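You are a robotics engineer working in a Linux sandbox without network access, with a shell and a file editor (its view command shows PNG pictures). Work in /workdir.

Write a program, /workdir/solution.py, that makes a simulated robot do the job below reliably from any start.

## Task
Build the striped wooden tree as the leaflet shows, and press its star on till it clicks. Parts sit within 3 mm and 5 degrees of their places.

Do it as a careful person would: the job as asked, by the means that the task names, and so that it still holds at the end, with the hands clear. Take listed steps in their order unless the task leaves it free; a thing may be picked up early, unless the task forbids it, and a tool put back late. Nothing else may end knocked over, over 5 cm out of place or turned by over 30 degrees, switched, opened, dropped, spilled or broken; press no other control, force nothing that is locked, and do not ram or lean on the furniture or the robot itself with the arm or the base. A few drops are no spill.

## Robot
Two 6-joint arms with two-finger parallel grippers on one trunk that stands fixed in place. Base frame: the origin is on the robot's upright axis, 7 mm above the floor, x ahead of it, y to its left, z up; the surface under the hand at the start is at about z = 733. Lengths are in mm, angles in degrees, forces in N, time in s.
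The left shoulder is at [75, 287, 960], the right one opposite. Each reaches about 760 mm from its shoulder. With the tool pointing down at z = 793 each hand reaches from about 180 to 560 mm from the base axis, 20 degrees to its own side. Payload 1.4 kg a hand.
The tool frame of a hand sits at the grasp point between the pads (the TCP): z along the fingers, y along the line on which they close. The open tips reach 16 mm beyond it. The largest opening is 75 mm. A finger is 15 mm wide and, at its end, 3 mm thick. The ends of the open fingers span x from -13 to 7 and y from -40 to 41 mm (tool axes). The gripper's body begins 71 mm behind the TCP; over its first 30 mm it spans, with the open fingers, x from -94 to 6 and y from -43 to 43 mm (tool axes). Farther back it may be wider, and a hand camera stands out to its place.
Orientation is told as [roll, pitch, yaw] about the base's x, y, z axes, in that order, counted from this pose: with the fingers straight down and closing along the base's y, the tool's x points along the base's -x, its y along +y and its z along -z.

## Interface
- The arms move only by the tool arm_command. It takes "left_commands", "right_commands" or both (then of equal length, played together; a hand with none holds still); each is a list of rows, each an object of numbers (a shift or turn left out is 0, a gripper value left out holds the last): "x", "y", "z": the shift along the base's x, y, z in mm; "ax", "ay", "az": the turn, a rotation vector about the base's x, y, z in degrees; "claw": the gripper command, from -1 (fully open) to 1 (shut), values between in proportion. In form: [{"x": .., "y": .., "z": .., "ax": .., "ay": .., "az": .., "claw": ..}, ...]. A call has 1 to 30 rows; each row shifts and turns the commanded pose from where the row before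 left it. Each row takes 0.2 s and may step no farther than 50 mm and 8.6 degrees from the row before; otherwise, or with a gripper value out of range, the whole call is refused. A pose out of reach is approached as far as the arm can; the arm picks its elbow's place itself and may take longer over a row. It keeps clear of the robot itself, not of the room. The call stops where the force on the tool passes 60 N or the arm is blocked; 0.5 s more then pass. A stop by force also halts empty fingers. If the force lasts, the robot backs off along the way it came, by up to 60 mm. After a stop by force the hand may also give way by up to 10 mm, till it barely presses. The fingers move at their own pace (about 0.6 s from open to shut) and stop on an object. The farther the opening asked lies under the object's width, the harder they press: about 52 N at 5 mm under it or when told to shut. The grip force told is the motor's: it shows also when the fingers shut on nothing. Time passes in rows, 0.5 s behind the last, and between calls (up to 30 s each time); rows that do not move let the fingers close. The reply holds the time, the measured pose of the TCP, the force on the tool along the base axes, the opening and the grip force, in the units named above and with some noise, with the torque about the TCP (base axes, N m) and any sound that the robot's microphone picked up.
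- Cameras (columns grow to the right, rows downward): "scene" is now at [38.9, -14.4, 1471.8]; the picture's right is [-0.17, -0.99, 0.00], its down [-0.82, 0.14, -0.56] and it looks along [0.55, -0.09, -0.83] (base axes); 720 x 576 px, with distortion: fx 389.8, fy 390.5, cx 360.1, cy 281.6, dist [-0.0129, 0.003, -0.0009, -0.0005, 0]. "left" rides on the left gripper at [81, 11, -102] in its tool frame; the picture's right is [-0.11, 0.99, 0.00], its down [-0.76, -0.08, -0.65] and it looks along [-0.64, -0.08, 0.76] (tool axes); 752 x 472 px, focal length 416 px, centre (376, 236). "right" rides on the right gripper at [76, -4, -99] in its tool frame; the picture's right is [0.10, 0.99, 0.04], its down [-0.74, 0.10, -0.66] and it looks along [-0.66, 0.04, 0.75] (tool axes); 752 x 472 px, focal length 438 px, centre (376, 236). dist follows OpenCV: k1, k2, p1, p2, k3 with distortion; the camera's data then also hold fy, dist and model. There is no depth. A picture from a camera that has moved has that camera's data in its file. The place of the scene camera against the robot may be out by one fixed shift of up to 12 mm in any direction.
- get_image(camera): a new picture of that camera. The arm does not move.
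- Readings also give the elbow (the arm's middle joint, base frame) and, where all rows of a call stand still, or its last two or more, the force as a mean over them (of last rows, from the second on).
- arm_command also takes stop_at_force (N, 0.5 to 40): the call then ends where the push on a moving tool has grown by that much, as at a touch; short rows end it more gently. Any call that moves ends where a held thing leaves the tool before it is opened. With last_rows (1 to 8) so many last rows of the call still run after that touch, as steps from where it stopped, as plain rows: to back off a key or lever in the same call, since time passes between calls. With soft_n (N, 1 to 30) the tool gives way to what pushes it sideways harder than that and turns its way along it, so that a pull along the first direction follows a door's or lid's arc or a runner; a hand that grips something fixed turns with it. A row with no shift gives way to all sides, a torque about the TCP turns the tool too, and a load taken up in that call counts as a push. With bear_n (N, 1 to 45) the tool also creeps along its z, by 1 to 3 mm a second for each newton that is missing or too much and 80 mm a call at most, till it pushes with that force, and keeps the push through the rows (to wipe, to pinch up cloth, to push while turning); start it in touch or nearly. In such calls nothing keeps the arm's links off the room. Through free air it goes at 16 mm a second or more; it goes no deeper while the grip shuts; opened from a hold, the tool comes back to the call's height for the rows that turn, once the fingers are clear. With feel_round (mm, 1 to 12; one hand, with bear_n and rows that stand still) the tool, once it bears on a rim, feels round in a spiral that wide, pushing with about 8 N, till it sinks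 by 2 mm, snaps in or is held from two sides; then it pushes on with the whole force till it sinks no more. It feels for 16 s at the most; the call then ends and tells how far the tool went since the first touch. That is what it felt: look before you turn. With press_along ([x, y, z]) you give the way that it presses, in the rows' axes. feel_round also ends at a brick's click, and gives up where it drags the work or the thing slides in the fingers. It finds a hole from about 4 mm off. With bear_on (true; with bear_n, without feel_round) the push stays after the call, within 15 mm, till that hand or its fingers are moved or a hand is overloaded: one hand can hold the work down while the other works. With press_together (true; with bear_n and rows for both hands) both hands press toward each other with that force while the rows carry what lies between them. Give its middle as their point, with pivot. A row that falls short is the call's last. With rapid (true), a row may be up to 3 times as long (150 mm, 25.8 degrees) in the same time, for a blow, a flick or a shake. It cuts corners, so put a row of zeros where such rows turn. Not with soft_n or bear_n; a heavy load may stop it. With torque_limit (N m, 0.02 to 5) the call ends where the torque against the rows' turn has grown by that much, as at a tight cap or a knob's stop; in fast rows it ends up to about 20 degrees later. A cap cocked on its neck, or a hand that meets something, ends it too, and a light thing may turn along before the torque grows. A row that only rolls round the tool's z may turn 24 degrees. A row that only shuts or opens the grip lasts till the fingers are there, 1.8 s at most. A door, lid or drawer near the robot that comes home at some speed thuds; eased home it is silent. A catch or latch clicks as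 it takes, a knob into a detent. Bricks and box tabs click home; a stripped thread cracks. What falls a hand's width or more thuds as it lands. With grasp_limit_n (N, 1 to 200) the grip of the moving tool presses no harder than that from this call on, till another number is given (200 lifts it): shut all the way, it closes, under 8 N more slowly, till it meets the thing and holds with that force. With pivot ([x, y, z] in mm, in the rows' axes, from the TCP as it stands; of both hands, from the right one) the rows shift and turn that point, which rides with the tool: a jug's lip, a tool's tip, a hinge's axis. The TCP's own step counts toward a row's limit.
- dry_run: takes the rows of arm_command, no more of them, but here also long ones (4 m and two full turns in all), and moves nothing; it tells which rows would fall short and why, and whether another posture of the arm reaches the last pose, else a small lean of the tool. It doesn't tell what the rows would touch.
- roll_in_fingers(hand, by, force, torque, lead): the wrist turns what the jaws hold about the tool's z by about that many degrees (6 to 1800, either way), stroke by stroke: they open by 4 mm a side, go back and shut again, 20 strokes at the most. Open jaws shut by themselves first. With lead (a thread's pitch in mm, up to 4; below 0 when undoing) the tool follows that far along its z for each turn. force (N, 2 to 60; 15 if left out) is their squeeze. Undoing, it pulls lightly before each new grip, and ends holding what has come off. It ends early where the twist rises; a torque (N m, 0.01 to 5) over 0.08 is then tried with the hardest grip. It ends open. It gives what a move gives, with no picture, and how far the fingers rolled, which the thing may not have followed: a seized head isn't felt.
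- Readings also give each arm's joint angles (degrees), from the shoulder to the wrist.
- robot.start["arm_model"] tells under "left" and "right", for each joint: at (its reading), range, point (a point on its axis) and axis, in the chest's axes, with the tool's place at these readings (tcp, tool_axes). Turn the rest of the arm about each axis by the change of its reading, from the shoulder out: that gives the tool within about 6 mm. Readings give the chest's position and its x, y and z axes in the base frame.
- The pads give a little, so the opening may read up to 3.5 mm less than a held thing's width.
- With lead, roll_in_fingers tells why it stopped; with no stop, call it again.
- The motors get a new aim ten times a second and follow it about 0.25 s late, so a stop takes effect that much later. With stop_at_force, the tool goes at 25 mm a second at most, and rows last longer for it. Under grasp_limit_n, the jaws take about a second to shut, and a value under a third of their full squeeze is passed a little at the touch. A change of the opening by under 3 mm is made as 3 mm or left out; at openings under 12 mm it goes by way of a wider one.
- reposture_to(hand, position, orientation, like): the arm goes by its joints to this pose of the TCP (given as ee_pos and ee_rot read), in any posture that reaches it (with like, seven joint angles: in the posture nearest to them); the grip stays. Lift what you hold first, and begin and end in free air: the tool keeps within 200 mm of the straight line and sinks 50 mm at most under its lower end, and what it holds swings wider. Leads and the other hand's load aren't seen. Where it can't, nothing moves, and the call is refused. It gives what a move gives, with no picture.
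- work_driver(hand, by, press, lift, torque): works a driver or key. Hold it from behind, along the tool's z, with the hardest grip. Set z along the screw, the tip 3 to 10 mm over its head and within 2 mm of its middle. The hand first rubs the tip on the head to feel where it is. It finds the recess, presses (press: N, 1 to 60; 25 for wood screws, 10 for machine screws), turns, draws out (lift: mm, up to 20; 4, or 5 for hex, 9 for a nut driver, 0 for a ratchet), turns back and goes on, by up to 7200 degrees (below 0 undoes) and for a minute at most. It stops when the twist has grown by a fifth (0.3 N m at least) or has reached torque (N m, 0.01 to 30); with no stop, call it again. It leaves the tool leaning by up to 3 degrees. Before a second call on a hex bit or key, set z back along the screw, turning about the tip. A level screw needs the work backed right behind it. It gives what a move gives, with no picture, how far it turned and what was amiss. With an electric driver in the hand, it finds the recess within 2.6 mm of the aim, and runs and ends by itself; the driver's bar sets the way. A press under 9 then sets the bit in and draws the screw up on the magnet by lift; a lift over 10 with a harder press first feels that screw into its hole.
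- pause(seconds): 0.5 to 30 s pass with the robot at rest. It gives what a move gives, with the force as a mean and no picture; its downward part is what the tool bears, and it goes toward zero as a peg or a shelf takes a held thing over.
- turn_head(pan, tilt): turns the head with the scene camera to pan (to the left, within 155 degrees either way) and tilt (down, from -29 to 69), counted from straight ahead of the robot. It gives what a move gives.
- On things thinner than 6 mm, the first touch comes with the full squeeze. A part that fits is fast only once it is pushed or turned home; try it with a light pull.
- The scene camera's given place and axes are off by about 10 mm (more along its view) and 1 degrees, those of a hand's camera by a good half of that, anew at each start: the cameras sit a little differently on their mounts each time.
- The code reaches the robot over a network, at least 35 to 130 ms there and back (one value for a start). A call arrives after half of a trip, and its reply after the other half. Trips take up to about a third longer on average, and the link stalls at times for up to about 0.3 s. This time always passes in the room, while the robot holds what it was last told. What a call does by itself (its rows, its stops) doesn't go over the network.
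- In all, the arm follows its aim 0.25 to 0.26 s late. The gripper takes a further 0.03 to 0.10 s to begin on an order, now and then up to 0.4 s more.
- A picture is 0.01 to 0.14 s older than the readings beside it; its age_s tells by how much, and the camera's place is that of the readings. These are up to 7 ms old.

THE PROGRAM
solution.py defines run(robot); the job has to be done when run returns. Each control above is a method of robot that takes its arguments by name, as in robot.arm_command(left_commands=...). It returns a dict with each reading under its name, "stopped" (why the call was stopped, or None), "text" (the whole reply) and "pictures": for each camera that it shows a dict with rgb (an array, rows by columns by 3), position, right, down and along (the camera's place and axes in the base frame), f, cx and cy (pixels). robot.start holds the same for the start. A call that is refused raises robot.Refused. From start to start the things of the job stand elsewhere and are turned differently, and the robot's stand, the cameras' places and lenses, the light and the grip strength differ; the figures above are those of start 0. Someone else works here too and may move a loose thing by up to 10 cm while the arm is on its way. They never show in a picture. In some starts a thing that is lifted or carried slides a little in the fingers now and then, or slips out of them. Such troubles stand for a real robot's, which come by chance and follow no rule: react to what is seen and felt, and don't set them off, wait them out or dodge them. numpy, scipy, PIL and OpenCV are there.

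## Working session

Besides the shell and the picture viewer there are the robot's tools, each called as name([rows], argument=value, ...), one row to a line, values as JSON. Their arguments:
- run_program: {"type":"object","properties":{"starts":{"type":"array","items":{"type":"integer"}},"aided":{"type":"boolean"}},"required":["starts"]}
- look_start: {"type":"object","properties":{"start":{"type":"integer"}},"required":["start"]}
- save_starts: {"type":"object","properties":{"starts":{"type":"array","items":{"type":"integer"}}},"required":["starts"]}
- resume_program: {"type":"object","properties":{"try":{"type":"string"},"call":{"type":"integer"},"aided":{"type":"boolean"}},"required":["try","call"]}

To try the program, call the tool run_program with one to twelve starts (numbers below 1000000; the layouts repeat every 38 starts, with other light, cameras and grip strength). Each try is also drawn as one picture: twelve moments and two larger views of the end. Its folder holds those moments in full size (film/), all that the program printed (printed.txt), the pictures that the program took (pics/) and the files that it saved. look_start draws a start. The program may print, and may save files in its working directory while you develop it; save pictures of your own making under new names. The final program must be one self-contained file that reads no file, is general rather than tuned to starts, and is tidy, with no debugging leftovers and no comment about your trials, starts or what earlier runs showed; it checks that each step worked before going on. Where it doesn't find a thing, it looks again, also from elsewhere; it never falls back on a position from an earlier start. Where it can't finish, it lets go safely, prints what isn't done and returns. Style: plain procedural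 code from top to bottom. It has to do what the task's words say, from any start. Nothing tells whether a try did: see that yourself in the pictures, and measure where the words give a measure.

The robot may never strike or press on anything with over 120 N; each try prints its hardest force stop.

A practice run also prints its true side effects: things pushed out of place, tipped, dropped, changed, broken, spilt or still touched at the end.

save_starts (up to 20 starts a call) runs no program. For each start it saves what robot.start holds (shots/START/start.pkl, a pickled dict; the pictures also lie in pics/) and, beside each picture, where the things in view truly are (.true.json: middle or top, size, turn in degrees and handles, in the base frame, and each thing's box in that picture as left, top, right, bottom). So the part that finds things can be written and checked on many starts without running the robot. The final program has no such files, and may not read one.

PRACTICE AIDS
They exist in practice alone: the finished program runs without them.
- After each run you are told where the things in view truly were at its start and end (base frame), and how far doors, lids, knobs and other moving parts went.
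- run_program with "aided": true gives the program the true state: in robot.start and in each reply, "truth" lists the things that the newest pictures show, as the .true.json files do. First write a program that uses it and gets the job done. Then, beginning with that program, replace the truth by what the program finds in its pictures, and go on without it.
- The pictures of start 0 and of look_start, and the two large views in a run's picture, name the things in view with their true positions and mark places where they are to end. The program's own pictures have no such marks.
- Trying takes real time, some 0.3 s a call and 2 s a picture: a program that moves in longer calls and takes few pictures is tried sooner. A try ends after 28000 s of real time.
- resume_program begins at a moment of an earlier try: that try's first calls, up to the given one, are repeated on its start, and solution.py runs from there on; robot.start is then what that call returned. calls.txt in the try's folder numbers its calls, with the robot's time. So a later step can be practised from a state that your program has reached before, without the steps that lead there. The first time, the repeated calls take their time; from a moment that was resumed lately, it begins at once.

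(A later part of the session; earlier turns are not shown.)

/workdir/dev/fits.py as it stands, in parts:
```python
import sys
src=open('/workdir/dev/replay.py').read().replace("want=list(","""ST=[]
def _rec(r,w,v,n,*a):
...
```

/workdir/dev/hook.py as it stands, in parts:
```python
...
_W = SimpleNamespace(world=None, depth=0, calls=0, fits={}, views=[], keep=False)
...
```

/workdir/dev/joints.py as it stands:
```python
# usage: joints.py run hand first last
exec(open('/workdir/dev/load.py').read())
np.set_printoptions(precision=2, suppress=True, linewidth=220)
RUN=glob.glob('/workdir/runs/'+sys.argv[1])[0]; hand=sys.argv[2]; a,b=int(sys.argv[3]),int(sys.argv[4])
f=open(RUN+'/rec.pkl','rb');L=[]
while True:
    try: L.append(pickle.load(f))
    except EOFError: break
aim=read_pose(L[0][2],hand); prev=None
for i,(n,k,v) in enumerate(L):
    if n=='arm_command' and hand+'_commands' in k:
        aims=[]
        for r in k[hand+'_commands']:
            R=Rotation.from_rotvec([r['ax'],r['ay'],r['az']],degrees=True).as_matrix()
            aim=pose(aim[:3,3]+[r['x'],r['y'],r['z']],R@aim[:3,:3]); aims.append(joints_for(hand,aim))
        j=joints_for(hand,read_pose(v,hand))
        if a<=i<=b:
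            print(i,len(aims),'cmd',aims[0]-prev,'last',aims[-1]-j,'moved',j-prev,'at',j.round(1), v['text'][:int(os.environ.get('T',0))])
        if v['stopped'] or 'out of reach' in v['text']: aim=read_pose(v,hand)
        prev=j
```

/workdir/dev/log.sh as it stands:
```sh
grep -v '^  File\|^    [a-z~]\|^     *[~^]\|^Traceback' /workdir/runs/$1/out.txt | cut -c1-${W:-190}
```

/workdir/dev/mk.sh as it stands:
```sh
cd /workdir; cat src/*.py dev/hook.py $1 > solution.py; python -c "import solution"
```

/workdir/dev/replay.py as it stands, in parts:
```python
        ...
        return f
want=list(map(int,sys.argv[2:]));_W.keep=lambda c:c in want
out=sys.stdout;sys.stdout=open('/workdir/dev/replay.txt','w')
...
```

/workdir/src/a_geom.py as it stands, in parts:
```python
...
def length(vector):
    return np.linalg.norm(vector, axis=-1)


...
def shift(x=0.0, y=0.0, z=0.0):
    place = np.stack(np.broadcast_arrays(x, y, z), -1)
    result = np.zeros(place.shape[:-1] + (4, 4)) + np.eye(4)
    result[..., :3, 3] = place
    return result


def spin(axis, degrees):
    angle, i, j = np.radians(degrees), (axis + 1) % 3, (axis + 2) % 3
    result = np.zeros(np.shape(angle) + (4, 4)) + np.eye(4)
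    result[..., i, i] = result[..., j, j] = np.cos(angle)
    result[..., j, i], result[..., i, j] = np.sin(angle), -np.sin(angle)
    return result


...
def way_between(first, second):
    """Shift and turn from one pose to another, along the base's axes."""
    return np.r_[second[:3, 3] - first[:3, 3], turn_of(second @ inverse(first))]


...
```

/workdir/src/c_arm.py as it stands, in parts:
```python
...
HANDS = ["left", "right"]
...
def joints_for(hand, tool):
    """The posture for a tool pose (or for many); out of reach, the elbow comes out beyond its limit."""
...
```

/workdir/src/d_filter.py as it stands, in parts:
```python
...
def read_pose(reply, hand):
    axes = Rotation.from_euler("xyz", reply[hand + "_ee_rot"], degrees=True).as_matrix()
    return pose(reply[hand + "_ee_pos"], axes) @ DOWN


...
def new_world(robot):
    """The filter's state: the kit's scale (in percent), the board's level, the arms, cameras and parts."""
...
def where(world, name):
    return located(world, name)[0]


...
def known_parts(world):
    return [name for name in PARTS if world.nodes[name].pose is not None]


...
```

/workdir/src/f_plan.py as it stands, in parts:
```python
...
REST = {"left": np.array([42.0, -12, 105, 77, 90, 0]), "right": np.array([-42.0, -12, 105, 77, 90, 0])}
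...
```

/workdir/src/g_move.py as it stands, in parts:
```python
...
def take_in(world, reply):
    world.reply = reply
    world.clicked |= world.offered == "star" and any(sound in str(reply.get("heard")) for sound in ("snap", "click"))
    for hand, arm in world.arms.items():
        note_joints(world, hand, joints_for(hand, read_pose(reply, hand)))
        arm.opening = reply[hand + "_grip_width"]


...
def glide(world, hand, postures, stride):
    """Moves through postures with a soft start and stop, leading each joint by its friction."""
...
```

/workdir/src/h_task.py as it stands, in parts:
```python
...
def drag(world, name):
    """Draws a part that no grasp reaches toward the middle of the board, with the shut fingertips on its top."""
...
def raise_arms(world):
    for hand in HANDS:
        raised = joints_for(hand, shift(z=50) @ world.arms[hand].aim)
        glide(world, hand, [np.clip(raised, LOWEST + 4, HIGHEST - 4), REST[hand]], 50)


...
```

View /workdir/dev/a.png

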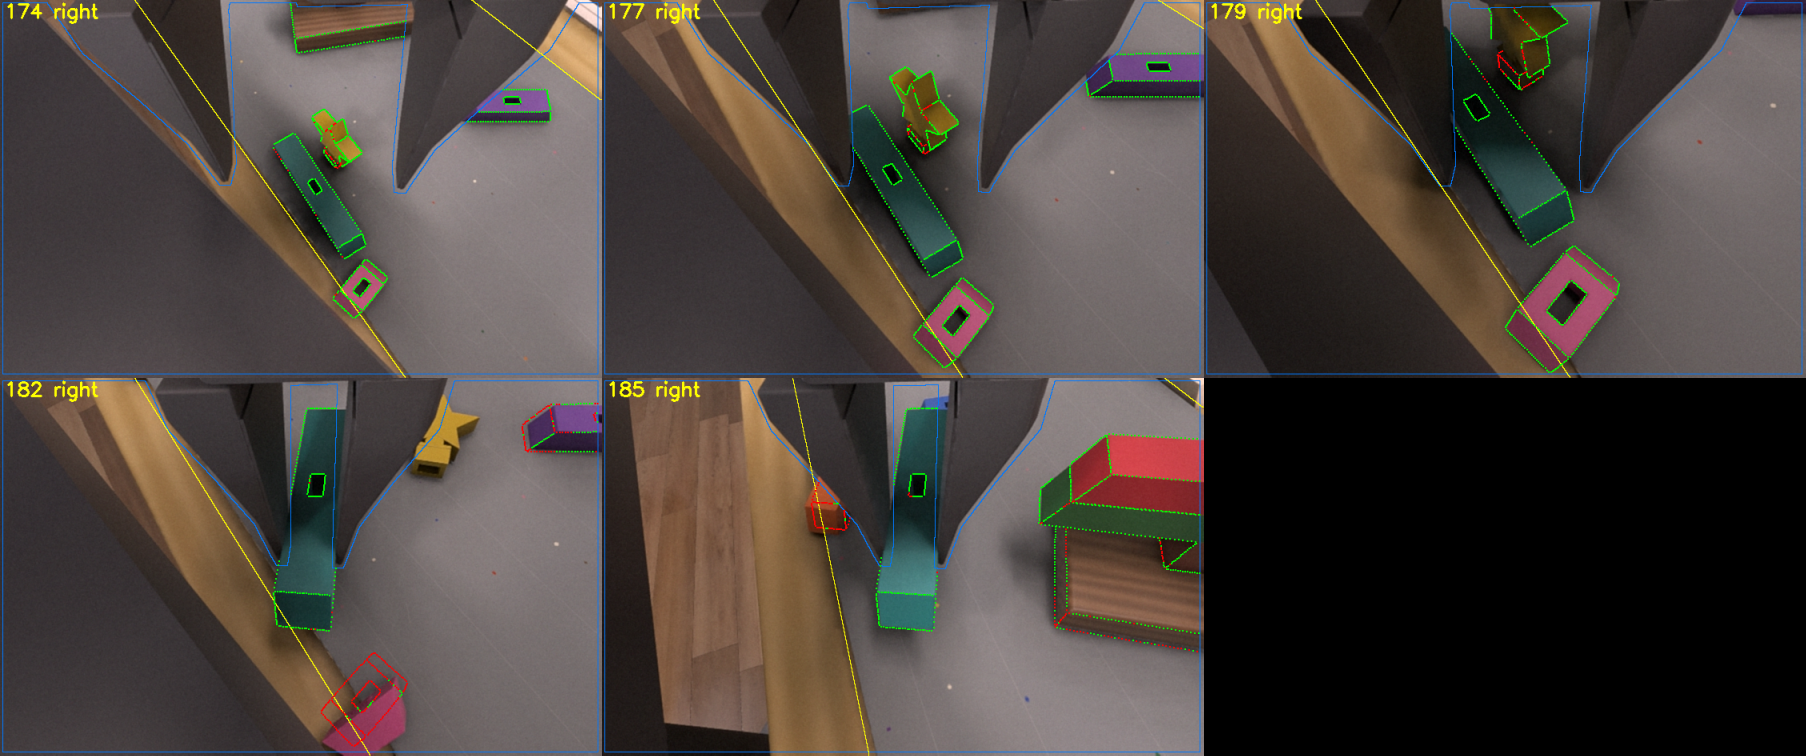

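```bash
cd /workdir && sh dev/log.sh 022_start4 | awk '$1>=186 && $1<=312' | grep -v '>>>' | cut -c1-150
```

```text
 186   328 look scene 10  
 186   328 make_way teal
 186   328  move teal
 186   328   approach right teal
 189   335    look right 6  
 190   337    fingers 53 53.0 0.1
 192   339    look right 8  
 193   342    slid [0.6 0.2 2.5 0.1 0.  0.1] F [-3.6, -0.5, 0.5]
 194   342    look right 9  
 200   349    settled right True [ 0.6 -1.  -0.9  0.8  0.4  0.3]
 201   350   fingers 0 23.3 59.5
 202   352    SETBACK the right arm was stopped: stopped in row 8 (right hand): the held thing left the tool; the commanded pose is now the measured o
 203   354 fingers 0 0.0 45.2
 203   354 forget teal
 207   362 look scene 9  
 207   362 search scene teal True (array([ 607. , -296.3,  734.4]), 52, 2)
 207   362 approach right teal
 210   368  look right 6  
 211   370  fingers 44 43.9 0.1
 214   373  look right 8  
 215   376  slid [ 0.1  0.2  3.3  0.2 -0.2 -0.3] F [-3.5, 0.2, 0.8]
 216   376  look right 7 !teal:0.33/10 
 217   379  slid [ -3.5  -0.2 -10.6  -0.1   1.    0.1] F [0.4, -0.1, -1.1]
 217   379  SETBACK the teal part is not at the fingers
 221   388 look scene 10  
 221   388 make_way teal
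 221   388  move teal
 221   388   approach right teal
 224   394    look right 6  
 225   396    fingers 44 43.9 0.2
 227   398    look right 8  
 228   401    slid [ 0.5 -2.   0.8 -0.  -0.3 -0. ] F [-4.4, 0.0, 1.4]
 229   401    look right 8  
 232   404    settled right True [ 0.2 -0.6  1.  -1.2  0.1 -0.4]
 233   406   fingers 0 23.0 59.1
 234   408    SETBACK the right arm was stopped: stopped in row 8 (right hand): the held thing left the tool; the commanded pose is now the measured o
 235   409 fingers 0 0.0 45.2
 235   409 forget teal
 239   418 look scene 9  
 239   418 search scene teal True (array([ 606.5, -291.5,  734.5]), 52, 2)
 239   418 approach right teal
 242   423  look right 7  
 243   425  fingers 44 43.9 0.0
 245   428  look right 8  
 246   430  slid [-0.9  0.3  1.3  0.3  0.2  0. ] F [-3.8, 0.3, 0.9]
 247   430  look right 8  
 249   433  settled right True [-0.9  0.4  1.4 -1.4  0.3 -0.4]
 250   434 fingers 0 23.3 58.7
 251   437 slid [ -2.8   0.3 -10.2   0.1   0.9   0.1] F [-0.7, -0.3, -2.2]
 252   437 look right 8 teal:0.80/2 inhand [43.3 -0.3 19.3]
 253   438 fingers 0 23.3 59.1
 254   438 look scene 10 teal:1.00/1 inhand [43.4 -0.3 19.2]
 254   438 put_down right teal
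 257   446  look right 8 teal:0.74/4 inhand [43.4 -0.8 19.4]
 258   449  slid [-0.4 -0.9 -1.4 -0.   0.1 -0.1] F [-1.3, 0.2, 0.6]
 258   449  settled teal True [-0.4 -0.8 -1.3 -0.   0.1 -0.1]
 258   449  let_go right teal
 259   450   fingers 37 37.2 0.0
 260   453   slid [ 0.3 -0.5 -0.9  0.1 -0.1 -0. ] F [1.9, 0.3, -0.5]
 263   459 look scene 10  
 263   459 approach right teal
 266   464  look right 7  
 267   466  fingers 44 43.9 0.0
 269   469  look right 9  
 270   473  slid [ 0.6 -1.8 -1.5 -0.1  0.4 -0.2] F [-1.5, -0.5, 1.1]
 271   473  look right 9  
 272   474  settled right True [-0.3 -0.9 -0.6  0.1  0.5 -0.1]
 273   476 fingers 0 23.3 58.7
 274   478  SETBACK the right arm was stopped: stopped in row 12 (right hand): the held thing left the tool; the commanded pose is now the measured on
 275   480 fingers 0 0.0 40.4
 275   480 forget teal
 278   486 look scene 9  
 278   486 search scene teal True (array([ 443.8, -160.7,  734.3]), 20, 1)
 278   486 approach right teal
 281   491  look right 6  
 282   493  fingers 44 43.9 0.0
 284   496  look right 9  
 285   500  slid [-1.4 -0.7 -1.8  0.2  0.4 -0.2] F [-1.8, -0.3, 1.4]
 286   500  look right 7  
 288   503  settled right True [-0.1 -0.8  1.2  0.1 -0.2 -0.1]
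 289   504 fingers 0 23.3 58.9
 290   507  SETBACK the right arm was stopped: stopped in row 11 (right hand): the held thing left the tool; the commanded pose is now the measured on
 291   508 fingers 0 0.0 41.3
 291   508 forget teal
 294   514 look scene 9  
 294   514 search scene teal True (array([ 442.7, -171.9,  734.2]), 22, 1)
 294   514 approach right teal
 297   519  look right 7  
 298   521  fingers 44 43.7 0.1
 300   525  look right 9  
 301   529  slid [ 0.  -0.3 -1.3 -0.1  0.2 -0.3] F [-0.5, -1.0, 1.0]
 302   529  look right 9  
 303   530  settled right True [ 0.5  0.   1.2 -0.1 -0.  -0.2]
 304   532 fingers 0 23.3 58.4
 305   535 slid [ 0.7  0.1 -0.3  0.1 -0.1 -0. ] F [0.5, 0.6, -2.3]
 306   535 look right 9 teal:0.95/0 inhand [-29.5  -0.3  19. ]
 307   537 fingers 0 23.3 59.1
 308   537 look scene 9 teal:1.00/1 inhand [-29.8  -0.3  19. ]
 308   537 thread right teal
 308   537  line_up right teal
 312   550   look right 2 teal:0.95/0 inhand [-29.9  -0.3  19.1] post [-0.9  3.3 29.2  0.5  0.1  0.6]
```

```bash
cd /workdir && python dev/replay.py 022_start4 194 229 247 271 286 302; python - <<'E'
import pickle
f=open('/workdir/runs/022_start4/rec.pkl','rb');L=[]
while True:
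    try: L.append(pickle.load(f))
    except EOFError: break
for i in (200,201,202,232,233,234,249,250,251,272,273,274,288,289,290,303,304,305):
    v=L[i][2]; print(i,len(L[i][1].get('right_commands',[])),v['t'],v['right_ee_pos'],v['right_ee_rot'],v['right_force'],v['right_grip_width'],v['right_finger_force'])
E
```

```text
200 3 348.9 [634.8, -269.4, 758.3] [-1.3, -36.6, 61.2] [0.6, 0.0, -0.5] 53.0 0.1
201 4 350.5 [634.7, -268.4, 758.4] [-1.3, -36.6, 61.3] [0.2, -0.3, 0.4] 23.3 59.5
202 8 352.4 [631.6, -268.4, 796.0] [0.0, -36.1, 60.5] [-0.9, 0.9, -1.7] 0.0 45.3
232 3 404.4 [634.8, -265.9, 760.2] [-2.5, -41.0, 57.5] [-1.8, 1.4, 0.0] 43.9 0.1
233 4 405.7 [634.9, -265.7, 760.3] [-2.5, -41.0, 57.6] [-0.2, -0.3, 0.4] 23.0 59.1
234 8 407.9 [632.2, -265.7, 799.4] [-1.4, -40.6, 56.9] [0.0, -0.1, -0.9] 0.0 45.4
249 3 433.0 [633.5, -260.0, 760.1] [-4.0, -45.7, 58.6] [-0.3, 0.3, -0.2] 43.9 0.0
250 4 434.4 [633.7, -259.6, 760.1] [-4.1, -45.8, 58.7] [0.6, 0.7, -0.9] 23.3 58.7
251 8 436.6 [630.9, -259.2, 799.8] [-2.9, -45.4, 57.9] [-0.7, -0.3, -2.2] 23.3 59.5
272 3 474.4 [421.7, -172.1, 757.1] [0.0, -41.5, 23.7] [0.4, -0.7, 0.5] 43.9 0.3
273 4 475.8 [421.8, -172.4, 757.0] [0.0, -41.5, 23.7] [0.1, -0.2, 0.4] 23.3 58.7
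274 12 478.4 [424.7, -171.8, 809.7] [-0.1, -42.2, 23.7] [-1.1, -0.5, -2.3] 0.0 40.6
288 3 503.0 [394.9, -182.0, 759.2] [-0.9, -35.8, 23.6] [0.0, -1.2, -0.6] 43.9 0.0
289 4 504.3 [395.0, -182.2, 759.2] [-0.9, -35.8, 23.5] [0.0, -0.3, 0.2] 23.3 58.9
290 12 506.9 [398.0, -181.7, 810.4] [-0.9, -36.6, 23.5] [-1.0, 0.3, -1.5] 0.0 41.0
303 3 530.5 [415.2, -183.2, 758.7] [-1.9, -46.6, 28.0] [-0.3, -0.2, 0.0] 43.7 0.1
304 4 531.9 [415.3, -183.6, 758.7] [-2.0, -46.6, 27.9] [0.7, -0.4, -0.1] 23.3 58.4
305 13 535.0 [416.0, -183.6, 808.8] [-2.0, -46.7, 27.9] [0.5, 0.6, -2.3] 23.3 58.7
```

View /workdir/dev/a.png

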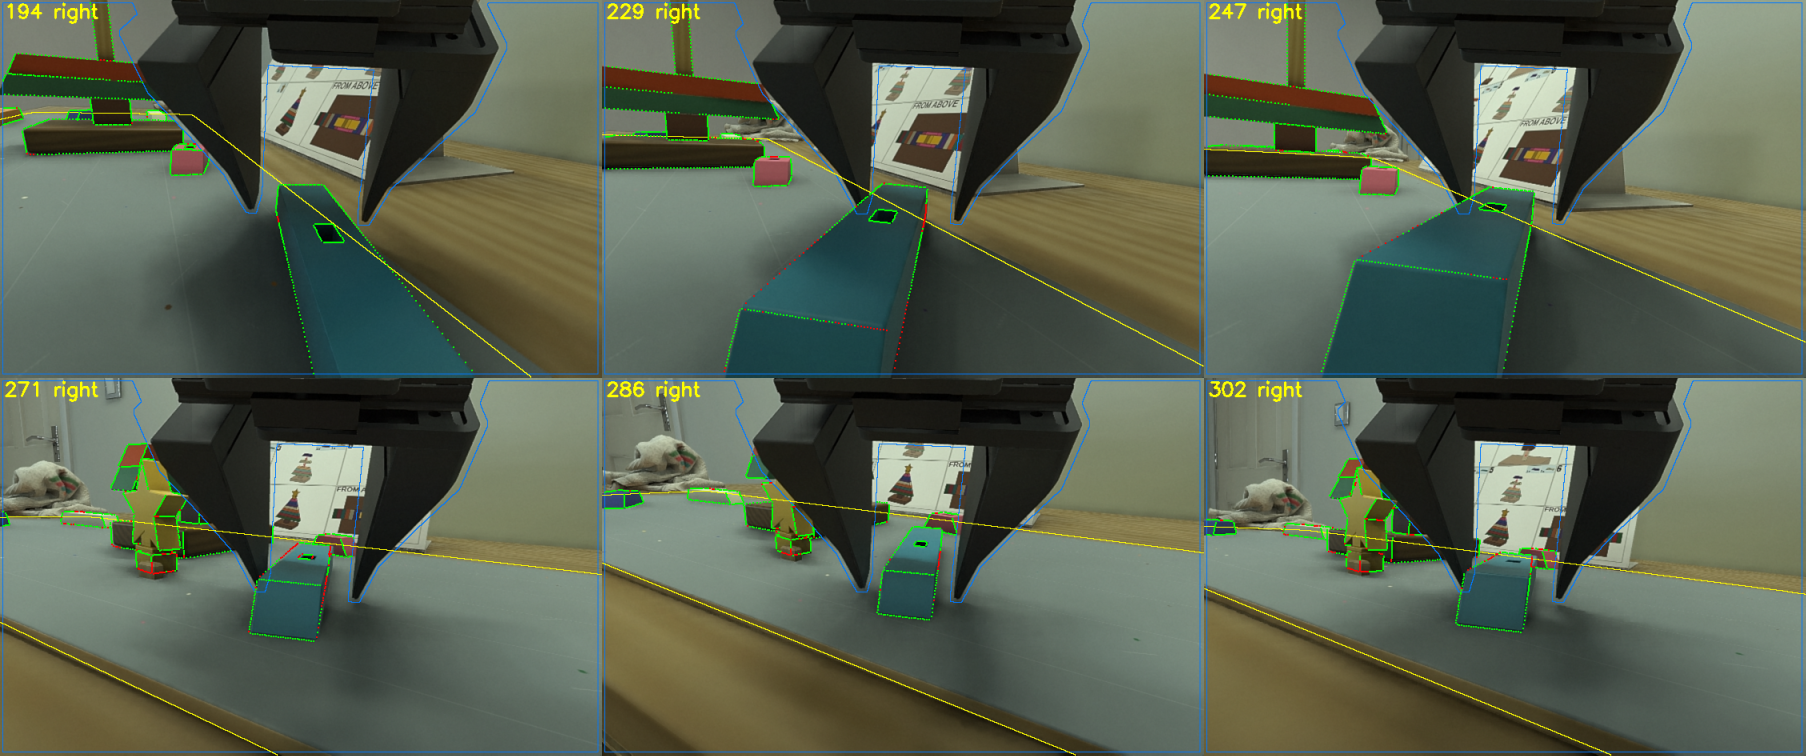

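```bash
cd /workdir && sh dev/log.sh 022_start8 | awk '$1>=455' | grep -v '>>>' | cut -c1-140 | grep -v 'look scene' | head -90;  python dev/joints.py 022_start8 right 500 511
```

```text
 462   721   settled pink False [-0.  -0.2  1.8 -0.4  0.6 -0.3]
 463   721   look right 4 pink:0.95/0 inhand [ 0.4  0.1 18.6] post [-2.1 -1.   8.8 -0.4  1.1 -0.3]
 464   721   look left 10 pink:1.00/3 inhand [ 0.9  0.2 18.7] post [-1.  -0.9  8.5 -0.5  0.8 -0.4]
 468   726   settled pink True [ 0.6  0.1  3.  -0.6  0.6 -0.4]
 469   726   look right 4 pink:0.93/0 inhand [ 0.3  0.1 18.6] post [-0.6 -0.7  9.8 -0.8  0.9 -0.4]
 470   726   look left 10 pink:1.00/5 inhand [ 0.9  0.2 18.6] post [ 0.4 -0.6  9.8 -0.8  0.5 -0.4]
 470   726  dip right pink
 475   731  look right 4 pink:0.92/0 inhand [ 0.4  0.2 18.6] post [ -0.2   0.5 -10.4  -3.    2.9  -0.2]
 476   731  look left 10 pink:0.99/2 inhand [ 0.9  0.2 18.7] post [  0.1   0.6 -10.3  -3.1   2.8  -0.2]
 477   735  slid [ 0.7  1.6  2.5  0.2  0.3 -0.2] F [1.1, 1.7, 1.5]
 477   735  let_go right pink
 478   736   fingers 42 41.7 0.0
 479   738   slid [-0.3  1.7 -1.4  0.1  0.4 -0. ] F [-0.5, -0.3, -1.6]
 479   738  forget pink
 480   738  look left 9  
 484   751 approach right star
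 487   758  look right 6  
 488   760  fingers 33 32.9 0.0
 490   763  look right 9  
 491   766  slid [-3.2 -0.9 -1.1 -0.4 -0.1 -0.1] F [1.0, -0.8, 0.4]
 492   766  look right 8  
 492   766  settled right True [-1.4 -1.2  1.1 -0.3 -0.5 -0.4]
 493   767 fingers 0 12.6 50.7
 494   770 slid [-1.5 -0.9 -1.3  0.   0.   0. ] F [-0.1, 0.4, -1.6]
 495   770 look right 10 star:0.84/1 inhand [-7.7  0.  40. ]
 495   770 thread right star
 495   770  line_up right star
 499   783   look right 3 star:0.70/1 inhand [-7.5 -0.1 40. ] post [-2.7  0.2 25.7 -0.3  1.3  0.7]
 500   783   look left 11 star:0.93/9 inhand [-7.7 -0.2 39.9] post [-2.2  0.5 26.4 -0.7  0.9  0.7]
 501   786   slid [-1.6  0.5 -5.8 -0.6  0.8  0.1] F [1.5, 3.7, 0.6]
 504   790   settled star True [0.4 0.1 3.  0.3 0.4 0.1]
 505   790   look right 4 star:0.82/1 inhand [-7.6 -0.2 39.8] post [-1.  -0.8  9.4  0.2  0.7  0.6]
 506   790   look left 11 star:0.95/7 inhand [-8.1 -0.2 39.8] post [ 0.2 -0.4  9.5 -0.1  0.4  0.3]
 506   790  dip right star
 511   795  look right 5 star:0.92/1 inhand [-7.  -0.1 39.7] post [-0.2  0.5 -3.6 -1.5  1.4 -0.2]
 512   795  look left 11 star:0.84/6 inhand [-7.7 -0.1 39.7] post [ 0.6  0.5 -3.5 -1.5  1.3  0.1]
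 512   795  SETBACK the star part did not go onto the post
Trying again: the star part did not go onto the post
 513   796 fingers 0 12.6 50.6
 515   802 thread right star
 515   802  line_up right star
 518   810   look right 3 star:0.80/0 inhand [-8.  -0.1 39.8] post [-1.8 -1.5 26.9 -0.3  1.  -0.1]
 519   810   look left 11 star:0.78/6 inhand [-8.6 -0.1 39.9] post [-0.6 -1.1 26.8 -0.3  1.  -0. ]
 520   813   slid [ 0.6 -1.6 -3.7 -0.6  0.8 -0.1] F [0.8, 1.7, 0.7]
 528   822   settled star True [-0.4 -0.2 -1.  -0.6  0.3 -0.3]
 529   822   look right 4 star:0.86/0 inhand [-8.1 -0.1 39.9] post [-1.9  0.7  5.8 -0.6  0.4 -0.1]
 530   822   look left 11 star:0.83/9 inhand [-7.6 -0.  39.6] post [-2.4  0.9  6.6 -0.5  0.1 -0.2]
 540   834   settled star False [ 2.3  1.5  7.1  0.6 -0.3 -0.4]
 541   834   look right 3 star:0.86/0 inhand [-7.9 -0.1 39.8] post [ 1.4  1.4 13.3  0.3 -0.  -0.1]
 542   834   look left 11 star:0.90/12 inhand [-8.1 -0.  39.5] post [ 1.1  1.4 14.4  0.4  0.2 -0.1]
 548   842   settled star True [-0.3 -0.4  2.6 -0.7  0.9 -0.4]
 549   842   look right 3 star:0.86/0 inhand [-7.7 -0.1 39.8] post [-0.9 -1.6  9.  -0.9  0.8 -0.2]
 550   842   look left 11 star:0.92/5 inhand [-8.2 -0.1 39.7] post [-0.1 -1.4  9.3 -0.9  0.8 -0.3]
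 551   843   settled star True [ 0.2  0.4  3.4 -0.4  0.8 -0.4]
 552   843   look right 3 star:0.85/0 inhand [-7.9 -0.1 39.9] post [-1.  -0.1 10.1 -0.5  0.8 -0.2]
 553   843   look left 11 star:0.90/6 inhand [-8.3 -0.1 39.7] post [-0.1 -0.1 10.4 -0.5  0.9 -0.4]
 553   843  dip right star
 558   848  look right 4 star:0.74/0 inhand [-8.  -0.1 39.8] post [ 0.1  0.5 -3.  -1.8  1.7 -0.6]
 559   848  look left 11 star:0.85/5 inhand [-7.9 -0.1 39.6] post [-0.1  0.5 -2.4 -1.8  1.5 -0.5]
 559   848  SETBACK the star part did not go onto the post
Trying again: the star part did not go onto the post
 560   850 fingers 0 12.6 51.1
 562   856 thread right star
 562   856  line_up right star
 565   862   look right 3 star:0.83/0 inhand [-7.9 -0.2 39.8] post [-1.4 -0.7 25.9 -0.8  0.8 -0.1]
 566   862   look left 11 star:0.94/6 inhand [-8.7 -0.2 40. ] post [-0.1 -0.7 25.6 -0.7  0.6  0.4]
 567   865   slid [-0.1  0.1 -4.9 -0.5  0.7 -0.2] F [1.3, 2.2, 0.7]
 568   866   settled star True [ 0.4  0.1  3.   0.2 -0.2 -0.2]
 569   866   look right 3 star:0.86/1 inhand [-7.9 -0.2 39.9] post [-0.2 -1.1 10.4  0.  -0.1 -0.4]
 570   866   look left 11 star:0.97/6 inhand [-8.7 -0.3 40. ] post [ 1.1 -1.  10.2  0.  -0.3 -0.4]
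 575   873   settled star True [ 0.3 -0.1 -0.6 -0.5  0.1 -0.3]
 576   873   look right 3 star:0.86/2 inhand [-7.9 -0.3 39.9] post [-0.3 -1.5  6.5 -0.7  0.2 -0.4]
 577   873   look left 11 star:0.96/5 inhand [-8.7 -0.4 40.1] post [ 1.2 -1.4  6.2 -0.7 -0.  -0.4]
 580   877   settled star True [-0.3 -0.5  0.2 -0.4  0.3 -0.3]
 581   877   look right 4 star:0.84/1 inhand [-7.9 -0.3 39.9] post [-2.1 -0.4  7.2 -0.6  0.5 -0.6]
 582   877   look left 11 star:0.98/4 inhand [-8.3 -0.3 39.9] post [-1.  -0.4  7.2 -0.6  0.3 -0.6]
 583   878   settled star True [-0.4  0.3  1.  -0.4  0.4 -0.2]
 584   878   look right 4 star:0.83/0 inhand [-8.  -0.3 39.9] post [-2.1  1.   7.9 -0.4  0.7 -0.3]
 585   878   look left 11 star:0.98/5 inhand [-8.1 -0.3 39.7] post [-1.4  0.9  8.2 -0.3  0.6 -0.5]
 595   891   settled star False [-0.1  0.2  2.6 -0.5  0.4 -0.3]
 596   891   look right 3 star:0.83/0 inhand [-7.9 -0.2 39.8] post [-0.8 -0.5  9.7 -0.7  0.5 -0.4]
 597   891   look left 11 star:0.99/5 inhand [-8.3 -0.3 39.8] post [ 0.1 -0.5  9.7 -0.6  0.3 -0.5]
 597   891  dip right star
 602   896  look right 4 star:0.86/3 inhand [-7.3 -0.2 39.8] post [-1.1  0.8 -9.6 -2.4  2.1 -0.5]
 603   896  look left 11 star:0.90/4 inhand [-8.  -0.3 39.9] post [-0.   0.8 -9.7 -2.3  1.9 -0.5]
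 603   896  press_home right
 608   906  let_go right star
 609   908   fingers 33 32.6 0.0
 610   910   slid [-1.3  1.3 -0.5  0.3  0.5 -0.1] F [-1.4, -3.0, -0.7]
 610   910  forget star
501 10 cmd [ 0.   -1.46  1.11 -1.15  0.59  0.29] last [-0.11 -1.86  1.39 -1.77  0.84  0.06] moved [ 0.08 -0.21  6.07 -5.48  0.42  0.68] at [ 55.   30.8  71.8  46.5 128.7  49.7] 
502 3 cmd [-0.3  -3.11 -0.25 -2.52  1.78 -0.7 ] last [-0.19 -0.47 -0.05 -0.54  0.4  -0.31] moved [-0.03 -0.76 -0.2  -0.15  0.25 -0.04] at [ 55.   30.   71.6  46.4 128.9  49.6] 
503 3 cmd [-0.49 -0.31 -0.24  0.28 -1.23 -0.79] last [-0.3  -0.25 -0.1  -0.54 -0.2  -0.41] moved [-0.   -0.06 -0.15  0.79 -0.31  0.01] at [ 55.   30.   71.5  47.1 128.6  49.7] 
504 3 cmd [-0.72 -0.31 -0.25 -2.99 -1.04 -0.93] last [-0.05 -0.33 -0.12 -0.43 -0.09 -0.21] moved [-0.32  0.02 -0.13 -0.56 -0.3  -0.24] at [ 54.7  30.   71.4  46.6 128.3  49.4] 
507 3 cmd [ 0.03  2.82 -0.37  0.2   0.11  0.16] last [ 0.03 -0.49  0.55 -0.58  0.19  0.05] moved [ 0.    1.93 -0.92  0.78 -0.08  0.1 ] at [ 54.7  31.9  70.4  47.4 128.2  49.5] 
508 3 cmd [-0.    1.9  -0.24 -0.09  0.07  0.  ] last [ 0.02  0.6   0.02 -0.19  0.13  0.07] moved [-0.02  0.29 -0.26  0.1  -0.06 -0.06] at [ 54.7  32.2  70.2  47.5 128.2  49.5] 
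509 3 cmd [-0.    1.98 -0.24 -0.09  0.07  0.  ] last [-0.02  0.68 -0.1  -0.19  0.05  0.03] moved [ 0.02  0.09 -0.14  0.1   0.03 -0.03] at [ 54.7  32.3  70.   47.6 128.2  49.4] 
510 3 cmd [-0.    2.23 -0.24 -0.08  0.07 -0.  ] last [-0.02  0.49  0.22 -0.53  0.04 -0.04] moved [ 0.02  0.27 -0.46  0.44  0.03  0.04] at [ 54.7  32.6  69.6  48.  128.2  49.5] 
```

```bash
cd /workdir && cat > dev/x_resync.py <<'E'
def _run(robot):
    w = new_world(robot); h = 'right'; arm = w.arms[h]
    raise_arms(w)
    def wig(tag):
        L = []
        for way in (6, -6, 6, -6):
            d = arm.drag.copy(); glide(w, h, [REST[h] + way], 20); arm.drag = d
            L.append(joints_for(h, arm.aim) - arm.joints)
        print(tag, np.round(np.mean(L, 0), 2).tolist(), np.round(L, 2).tolist())
    wig('base')
    for k in range(2):
        arm.aim = shift(6, -5, 4) @ arm.aim @ spin(Z, 2)
        wig('off')
        p, o = w.reply[h + '_ee_pos'], w.reply[h + '_ee_rot']
        asked = read_pose(w.reply, h); t = w.reply['t']
        take_in(w, robot.reposture_to(hand=h, position=p, orientation=o, like=w.reply[h + '_joint angles']))
        print(w.reply['text'][-400:], w.reply['t'] - t, way_between(asked, read_pose(w.reply, h)))
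        arm.aim = asked if k else read_pose(w.reply, h)
        wig('asked' if k else 'measured')
    asked = shift(20, 20, 20) @ read_pose(w.reply, h)
    take_in(w, robot.reposture_to(hand=h, position=asked[:3, 3].tolist(), orientation=w.reply[h + '_ee_rot'], like=w.reply[h + '_joint angles']))
    print(way_between(asked, read_pose(w.reply, h)))
    arm.aim = asked; wig('asked far')
    r = robot.dry_run(right_commands=[dict(x=1)]); print(r)
    r = robot.dry_run(right_commands=[dict(x=-100, y=200, z=-200)]); print(r)
E
sh dev/mk.sh dev/x_resync.py
```

```text
(no output)
```

run_program(starts=[6])

```text
start 6: the program ran to its end; ended at 85 s after 31 calls; force stops 0; side effects: none; picture: runs/023_start6/film.png
truly, at the start (base frame, mm): tree foot middle [435.0, -3.0, 856.0], turned 140.0 degrees; tree trunk middle [332.0, -17.0, 766.0], turned 36.0 degrees; green tree slat middle [444.0, 246.0, 762.0], turned 91.0 degrees; red tree slat middle [308.0, -353.0, 762.0], turned 78.0 degrees; teal tree slat middle [459.0, -180.0, 762.0], turned -46.0 degrees; orange tree slat middle [332.0, 198.0, 762.0], turned 168.0 degrees; cream tree slat middle [551.0, 247.0, 762.0], turned -117.0 degrees; purple tree slat middle [323.0, -103.0, 762.0], turned -115.0 degrees; blue tree slat middle [303.0, 279.0, 762.0], turned -142.0 degrees; pink tree slat middle [195.0, -133.0, 762.0], turned -105.0 degrees; tree star middle [263.0, -76.0, 786.0], turned 76.0 degrees; tree parts board middle [368.0, 1.0, 754.0], turned -104.0 degrees; tree leaflet middle [654.0, -92.0, 880.0], turned -102.0 degrees
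truly, at the end (base frame, mm): tree foot middle [435.0, -3.0, 856.0], turned 140.0 degrees; tree trunk middle [332.0, -17.0, 766.0], turned 36.0 degrees; green tree slat middle [444.0, 246.0, 762.0], turned 91.0 degrees; red tree slat middle [308.0, -353.0, 762.0], turned 78.0 degrees; teal tree slat middle [459.0, -180.0, 762.0], turned -46.0 degrees; orange tree slat middle [332.0, 198.0, 762.0], turned 168.0 degrees; cream tree slat middle [551.0, 247.0, 762.0], turned -117.0 degrees; purple tree slat middle [323.0, -103.0, 762.0], turned -115.0 degrees; blue tree slat middle [303.0, 279.0, 762.0], turned -142.0 degrees; pink tree slat middle [195.0, -133.0, 762.0], turned -105.0 degrees; tree star middle [263.0, -76.0, 786.0], turned 76.0 degrees
{'stopped': None, 'text': "right hand would fall short: row 1 (row 1: the arm would meet the robot's body; short by 140.0 mm and 0.0 degrees; no clear posture reaches the last pose from here)", 'right
```

```bash
cd /workdir && cut -c1-600 runs/023_start6/out.txt; sh dev/mk.sh
```

```text
base [0.11, -0.04, -0.19, -0.04, 0.02, 0.09] [[0.29, 0.59, 0.77, 1.03, 0.63, 0.6], [-0.22, -0.86, -1.14, -0.95, -0.71, -0.62], [0.52, 0.77, 0.89, 0.78, 0.81, 0.73], [-0.13, -0.68, -1.26, -1.04, -0.67, -0.37]]
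off [-0.21, 1.81, -2.54, 0.47, 0.07, 1.85] [[-0.06, 2.32, -1.63, 1.53, 0.94, 2.25], [-0.38, 1.12, -3.38, -0.54, -0.96, 1.24], [0.02, 2.32, -1.44, 1.37, 1.01, 2.44], [-0.43, 1.47, -3.71, -0.49, -0.72, 1.46]]
s: [226.7, -467.0, 1072.1]
right_ee_rot: [1.7, -28.9, -38.5]
right_force: [0.8, 0.0, -0.2]
right_moment: [0.0, -0.03, 0.02]
right_grip_width: 75.0
right_finger_force: 0.0
right_joint angles: [-47.9, -20.6, 0.0, 101.7, 70.5, 83.7, -8.3]
right_elbow: [11.0, -246.0, 1206.9]
chest position: [-0.0, -0.1, 959.8]
chest axes: [[1.0, 0.0, 0.0], [0.0, 1.0, 0.0], [0.0, 0.0, 1.0]]
head pan, tilt: [-1.5, 62.1] 0.8999999999999986 [ 0.2  0.3 -0.4  0.1  0.1  0. ]
measured [0.14, 0.11, -0.13, -0.05, -0.02, 0.11] [[0.46, 0.7, 1.04, 0.66, 0.52, 0.67], [-0.38, -0.65, -0.83, -0.96, -0.78, -0.7], [0.6, 0.95, 0.76, 0.94, 0.77, 0.91], [-0.1, -0.54, -1.5, -0.83, -0.59, -0.43]]
off [-0.26, 1.75, -2.36, 0.27, -0.0, 1.79] [[0.21, 2.45, -1.75, 1.65, 0.91, 2.42], [-0.55, 1.21, -3.24, -0.86, -0.95, 1.28], [-0.19, 2.18, -1.31, 1.34, 0.84, 2.22], [-0.51, 1.15, -3.13, -1.04, -0.8, 1.23]]
s: [226.6, -466.7, 1073.4]
right_ee_rot: [1.9, -28.6, -38.7]
right_force: [0.4, -0.5, 0.6]
right_moment: [0.02, 0.0, -0.02]
right_grip_width: 75.0
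right_finger_force: 0.1
right_joint angles: [-47.9, -20.2, 0.0, 101.1, 71.1, 83.7, -8.1]
right_elbow: [11.9, -246.9, 1208.1]
chest position: [-0.0, -0.1, 959.8]
chest axes: [[1.0, 0.0, 0.0], [0.0, 1.0, 0.0], [0.0, 0.0, 1.0]]
head pan, tilt: [-1.5, 62.1] 0.9000000000000057 [ 0.1  0.2 -0.3  0.1  0.   0. ]
asked [0.16, -0.09, -0.1, -0.15, -0.03, 0.09] [[0.62, 0.56, 0.99, 0.88, 0.7, 0.83], [-0.29, -0.89, -1.08, -1.17, -0.81, -0.59], [0.44, 0.63, 0.82, 0.66, 0.77, 0.56], [-0.12, -0.65, -1.15, -0.96, -0.79, -0.46]]
[ 2.4 -0.2 -1.9 -0.4 -1.1  1.8]
asked far [-0.06, -0.16, -0.05, -0.17, -0.06, -0.05] [[0.57, 0.46, 1.0, 0.67, 0.85, 0.69], [-0.4, -0.97, -1.12, -0.84, -0.89, -0.6], [0.2, 0.9, 0.75, 0.64, 0.77, 0.42], [-0.64, -1.04, -0.83, -1.16, -0.97, -0.72]]
{'stopped': None, 'text': 'every row is in reach', 'every row is in reach': '', 'pictures': {}}
{'stopped': None, 'text': "right hand would fall short: row 1 (row 1: the arm would meet the robot's body; short by 140.0 mm and 0.0 degrees; no clear posture reaches the last pose from here)", 'right hand would fall short': "row 1 (row 1: the arm would meet the robot's body; short by 140.0 mm and 0.0 degrees; no clear posture reaches the last pose from here)", 'pictures': {}}
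```

```bash
cd /workdir && cat > dev/trace.py <<'E'
# usage: trace.py run first last  : prints each follow and how much it moved the state
s=open('/workdir/dev/replay.py').read()
import sys
A=int(sys.argv[2]); del sys.argv[2]
s=s.replace("want=list(","""_f0=follow
def follow(w,v,n):
    b={k:where(w,k) for k in known_parts(w)+['scene camera']}; c={h:w.nodes[h+' camera'].pose for h in HANDS}; sc=w.scale
    r=_f0(w,v,n); f=_W.fits.get(n)
    if _W.calls>=A and f:
        d={k:way_between(b[k],where(w,k)) for k in b}
        print(_W.calls,v.camera,n,r,'sup %.2f met %.2f sur %.0f share %.2f'%(f.support,f.met.mean(),f.surprise,f.share),'step',f.step,'| scene',d['scene camera'],'sc %.2f'%(100*(w.scale/sc-1)),file=sys.stderr)
    return r
want=list(""")
exec(s)
E
python dev/trace.py 022_start32 182 192 2>&1 | cut -c1-170; for s in 3 6 32; do sh dev/log.sh 022_start$s | grep heard; done
```

```text
182 right teal True sup 0.96 met 0.97 sur 15 share 0.74 step [-3.9 -1.2 -1.9 -1.4  6.1 -1.7  0.1] | scene [-0.1 -0.   0.1  0.  -0.   0. ] sc 0.02
182 right purple False sup 0.28 met 0.49 sur 60 share 0.51 step [-6.3 -4.7  5.9 -0.5  0.7 -0.3 -0.5] | scene [0. 0. 0. 0. 0. 0.] sc 0.00
182 right pink False sup 0.06 met 0.09 sur 1 share 1.00 step [-0.5 -1.3  0.5 -0.2  0.1 -0.1  0.1] | scene [0. 0. 0. 0. 0. 0.] sc 0.00
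182 right purple False sup 0.28 met 0.49 sur 60 share 0.51 step [-6.3 -4.7  5.9 -0.5  0.7 -0.3 -0.5] | scene [0. 0. 0. 0. 0. 0.] sc 0.00
182 right pink False sup 0.06 met 0.09 sur 1 share 1.00 step [-0.5 -1.3  0.5 -0.2  0.1 -0.1  0.1] | scene [0. 0. 0. 0. 0. 0.] sc 0.00
185 right green True sup 1.00 met 0.92 sur 34 share 0.42 step [-6.4  2.8  2.2  0.1  0.1 -1.1 -0.4] | scene [ 0.6  0.3 -0.6 -0.  -0.  -0. ] sc -0.09
185 right teal True sup 0.97 met 0.97 sur 4 share 0.69 step [-0.5  0.5  0.4  0.3  0.1  0.7  0. ] | scene [-0.  0.  0. -0.  0. -0.] sc 0.00
185 right red True sup 0.99 met 0.98 sur 8 share 0.36 step [-0.8  1.   0.9  0.5 -0.5  0.2 -0.1] | scene [ 0.2 -0.1 -0.1  0.   0.   0. ] sc -0.02
185 right orange None sup 0.09 met 0.15 sur 0 share 0.31 step [ 0.2  0.2  0.4  0.   0.  -0.1 -0. ] | scene [ 0.  0.  0.  0.  0. -0.] sc 0.00
185 right foot False sup 0.36 met 0.60 sur 8 share 0.52 step [-0.4 -0.3 -0.   0.5  0.3  0.5 -0.1] | scene [ 0.  0.  0.  0.  0. -0.] sc 0.00
185 right trunk True sup 0.46 met 0.78 sur 1 share 0.45 step [-0.  -0.5  0.   0.   0.  -0.1 -0. ] | scene [-0.  0.  0.  0. -0. -0.] sc 0.00
185 right foot False sup 0.35 met 0.60 sur 7 share 0.52 step [-0.4 -0.1 -0.1  0.5  0.3  0.5 -0.1] | scene [ 0.  0.  0. -0.  0. -0.] sc 0.00
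192 scene green False sup 0.22 met 0.19 sur 1 share 1.00 step [ 0.3  0.5 -0.1 -0.   0.1  0.   0.1] | scene [ 0.  0.  0. -0.  0. -0.] sc 0.00
192 scene teal True sup 0.98 met 0.97 sur 8 share 1.00 step [ -1.2  -9.1   0.2 -10.6  -1.5   0.    0. ] | scene [-0.4  0.4 -0.1  0.   0.   0. ] sc 0.00
192 scene blue False sup 0.30 met 0.67 sur 5 share 1.00 step [ 0.1  1.3 -0.5 -0.1  0.   0.1 -0. ] | scene [0. 0. 0. 0. 0. 0.] sc 0.00
192 scene purple False sup 0.50 met 0.54 sur 1 share 1.00 step [ 0.1 -0.7  0.   0.   0.   0.   0. ] | scene [0. 0. 0. 0. 0. 0.] sc 0.00
192 scene red False sup 0.22 met 0.64 sur 1 share 1.00 step [-0.1  0.6 -0.1 -0.2 -0.1 -0.1  0. ] | scene [0. 0. 0. 0. 0. 0.] sc 0.00
192 scene pink False sup 0.22 met 0.30 sur 2 share 0.70 step [-0.3 -0.8  0.3  0.  -0.  -0.   0. ] | scene [0. 0. 0. 0. 0. 0.] sc 0.00
192 scene star False sup 0.10 met 0.03 sur 0 share 1.00 step [ 0.  0. -0. -0.  0. -0. -0.] | scene [0. 0. 0. 0. 0. 0.] sc 0.00
192 scene orange False sup 0.24 met 0.33 sur 7 share 1.00 step [-1.5 -1.   0.8  0.  -0.1 -0.   0.2] | scene [0. 0. 0. 0. 0. 0.] sc 0.00
192 scene foot False sup 0.37 met 0.70 sur 9 share 1.00 step [-2.   0.3  0.1 -0.  -0.1 -0.  -0.2] | scene [0. 0. 0. 0. 0. 0.] sc 0.00
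192 scene trunk True sup 0.57 met 0.70 sur 1 share 1.00 step [ 0.1  0.5 -0.2 -0.   0.  -0.   0. ] | scene [ 0.  -0.   0.1 -0.   0.  -0. ] sc 0.01
192 scene cream True sup 0.79 met 0.96 sur 23 share 1.00 step [-0.9 -2.5  2.2  0.   0.1  0.1  0. ] | scene [ 0.4  0.1  0.2 -0.   0.   0. ] sc -0.01
192 scene green False sup 0.22 met 0.19 sur 1 share 1.00 step [ 0.3  0.6 -0.1 -0.   0.1  0.   0.1] | scene [ 0.  0.  0. -0. -0. -0.] sc 0.00
192 scene blue False sup 0.29 met 0.67 sur 5 share 1.00 step [ 0.1  1.3 -0.5 -0.1  0.   0.1 -0. ] | scene [ 0.  0.  0. -0. -0. -0.] sc 0.00
192 scene purple False sup 0.50 met 0.55 sur 1 share 1.00 step [ 0.2 -0.7  0.   0.   0.   0.   0. ] | scene [ 0.  0.  0. -0. -0. -0.] sc 0.00
192 scene red False sup 0.22 met 0.64 sur 1 share 1.00 step [-0.1  0.6 -0.  -0.2 -0.1 -0.1  0. ] | scene [ 0.  0.  0. -0. -0. -0.] sc 0.00
192 scene pink False sup 0.22 met 0.32 sur 2 share 0.70 step [-0.3 -0.8  0.4  0.  -0.  -0.   0. ] | scene [ 0.  0.  0. -0. -0. -0.] sc 0.00
192 scene star False sup 0.10 met 0.02 sur 0 share 1.00 step [ 0.  0. -0. -0.  0. -0. -0.] | scene [ 0.  0.  0. -0. -0. -0.] sc 0.00
192 scene orange False sup 0.24 met 0.33 sur 6 share 1.00 step [-1.3 -1.   0.7  0.  -0.1 -0.   0.2] | scene [ 0.  0.  0. -0. -0. -0.] sc 0.00
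192 scene foot False sup 0.33 met 0.68 sur 9 share 1.00 step [-2.   0.3  0.1 -0.1 -0.2 -0.  -0.2] | scene [ 0.  0.  0. -0. -0. -0.] sc 0.00
```

```bash
cd /workdir && cat > dev/t10.py <<'E'
exec(open('/workdir/dev/load.py').read())
for run in sorted(glob.glob('/workdir/runs/'+sys.argv[1]+'_*')):
    f=open(run+'/rec.pkl','rb');L=[]
    while True:
        try: L.append(pickle.load(f))
        except EOFError: break
    P=np.array([v[h+'_ee_pos'] for n,k,v in L if n=='arm_command' for h in HANDS if v[h+'_finger_force']>20 and v[h+'_grip_width']>3 and v[h+'_ee_pos'][2]>850])
    F=np.array([length(v[h+'_force']) for n,k,v in L if n=='arm_command' for h in HANDS])
    print(run[-12:],'min x',P[P[:,0].argmin()],'max z',P[P[:,2].argmax()],'forces',np.sort(F)[-10:].round())
E
python dev/t10.py 022
```

```text
s/022_start0 min x [ 356.1 -100.8  986.5] max z [ 411.2   -6.3 1045.4] forces [ 4.  4.  4.  4.  4.  4.  5. 10. 15. 21.]
/022_start10 min x [208.8 -33.9 975.3] max z [ 223.2  -28.2 1122.7] forces [ 4.  4.  4.  4.  5.  8. 11. 18. 22. 27.]
/022_start14 min x [ 373.3 -193.4  893.3] max z [ 452.4   18.  1074.5] forces [ 4.  4.  4.  4.  4.  4.  4.  7. 12. 19.]
/022_start18 min x [ 240.3 -295.9  868.9] max z [ 407.1  -42.8 1009. ] forces [ 4.  4.  4.  4.  5.  5.  8.  8.  8. 14.]
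/022_start20 min x [ 361.5 -117.7  988.2] max z [ 450.9  -33.4 1069. ] forces [ 5.  5.  5.  5.  5.  6.  6.  8. 15. 21.]
s/022_start3 min x [344.1  89.3 996.3] max z [ 380.1    4.7 1000.1] forces [4. 4. 4. 4. 4. 4. 4. 5. 5. 6.]
/022_start32 min x [202.5 -92.8 855.3] max z [ 264.5   79.6 1112.7] forces [4. 4. 5. 5. 5. 5. 5. 6. 6. 6.]
s/022_start4 min x [ 352.6 -173.7  860.9] max z [ 474.   -33.5 1105.4] forces [ 4.  5.  5.  5.  5.  5.  5.  5.  7. 14.]
s/022_start6 min x [ 252.4   22.3 1002.7] max z [ 384.   -56.3 1067.2] forces [4. 4. 4. 4. 4. 4. 4. 4. 5. 5.]
s/022_start8 min x [ 278.7  138.  1033.4] max z [ 373.3   30.8 1058.5] forces [ 4.  4.  4.  4.  4.  4.  5.  7. 13. 19.]
```

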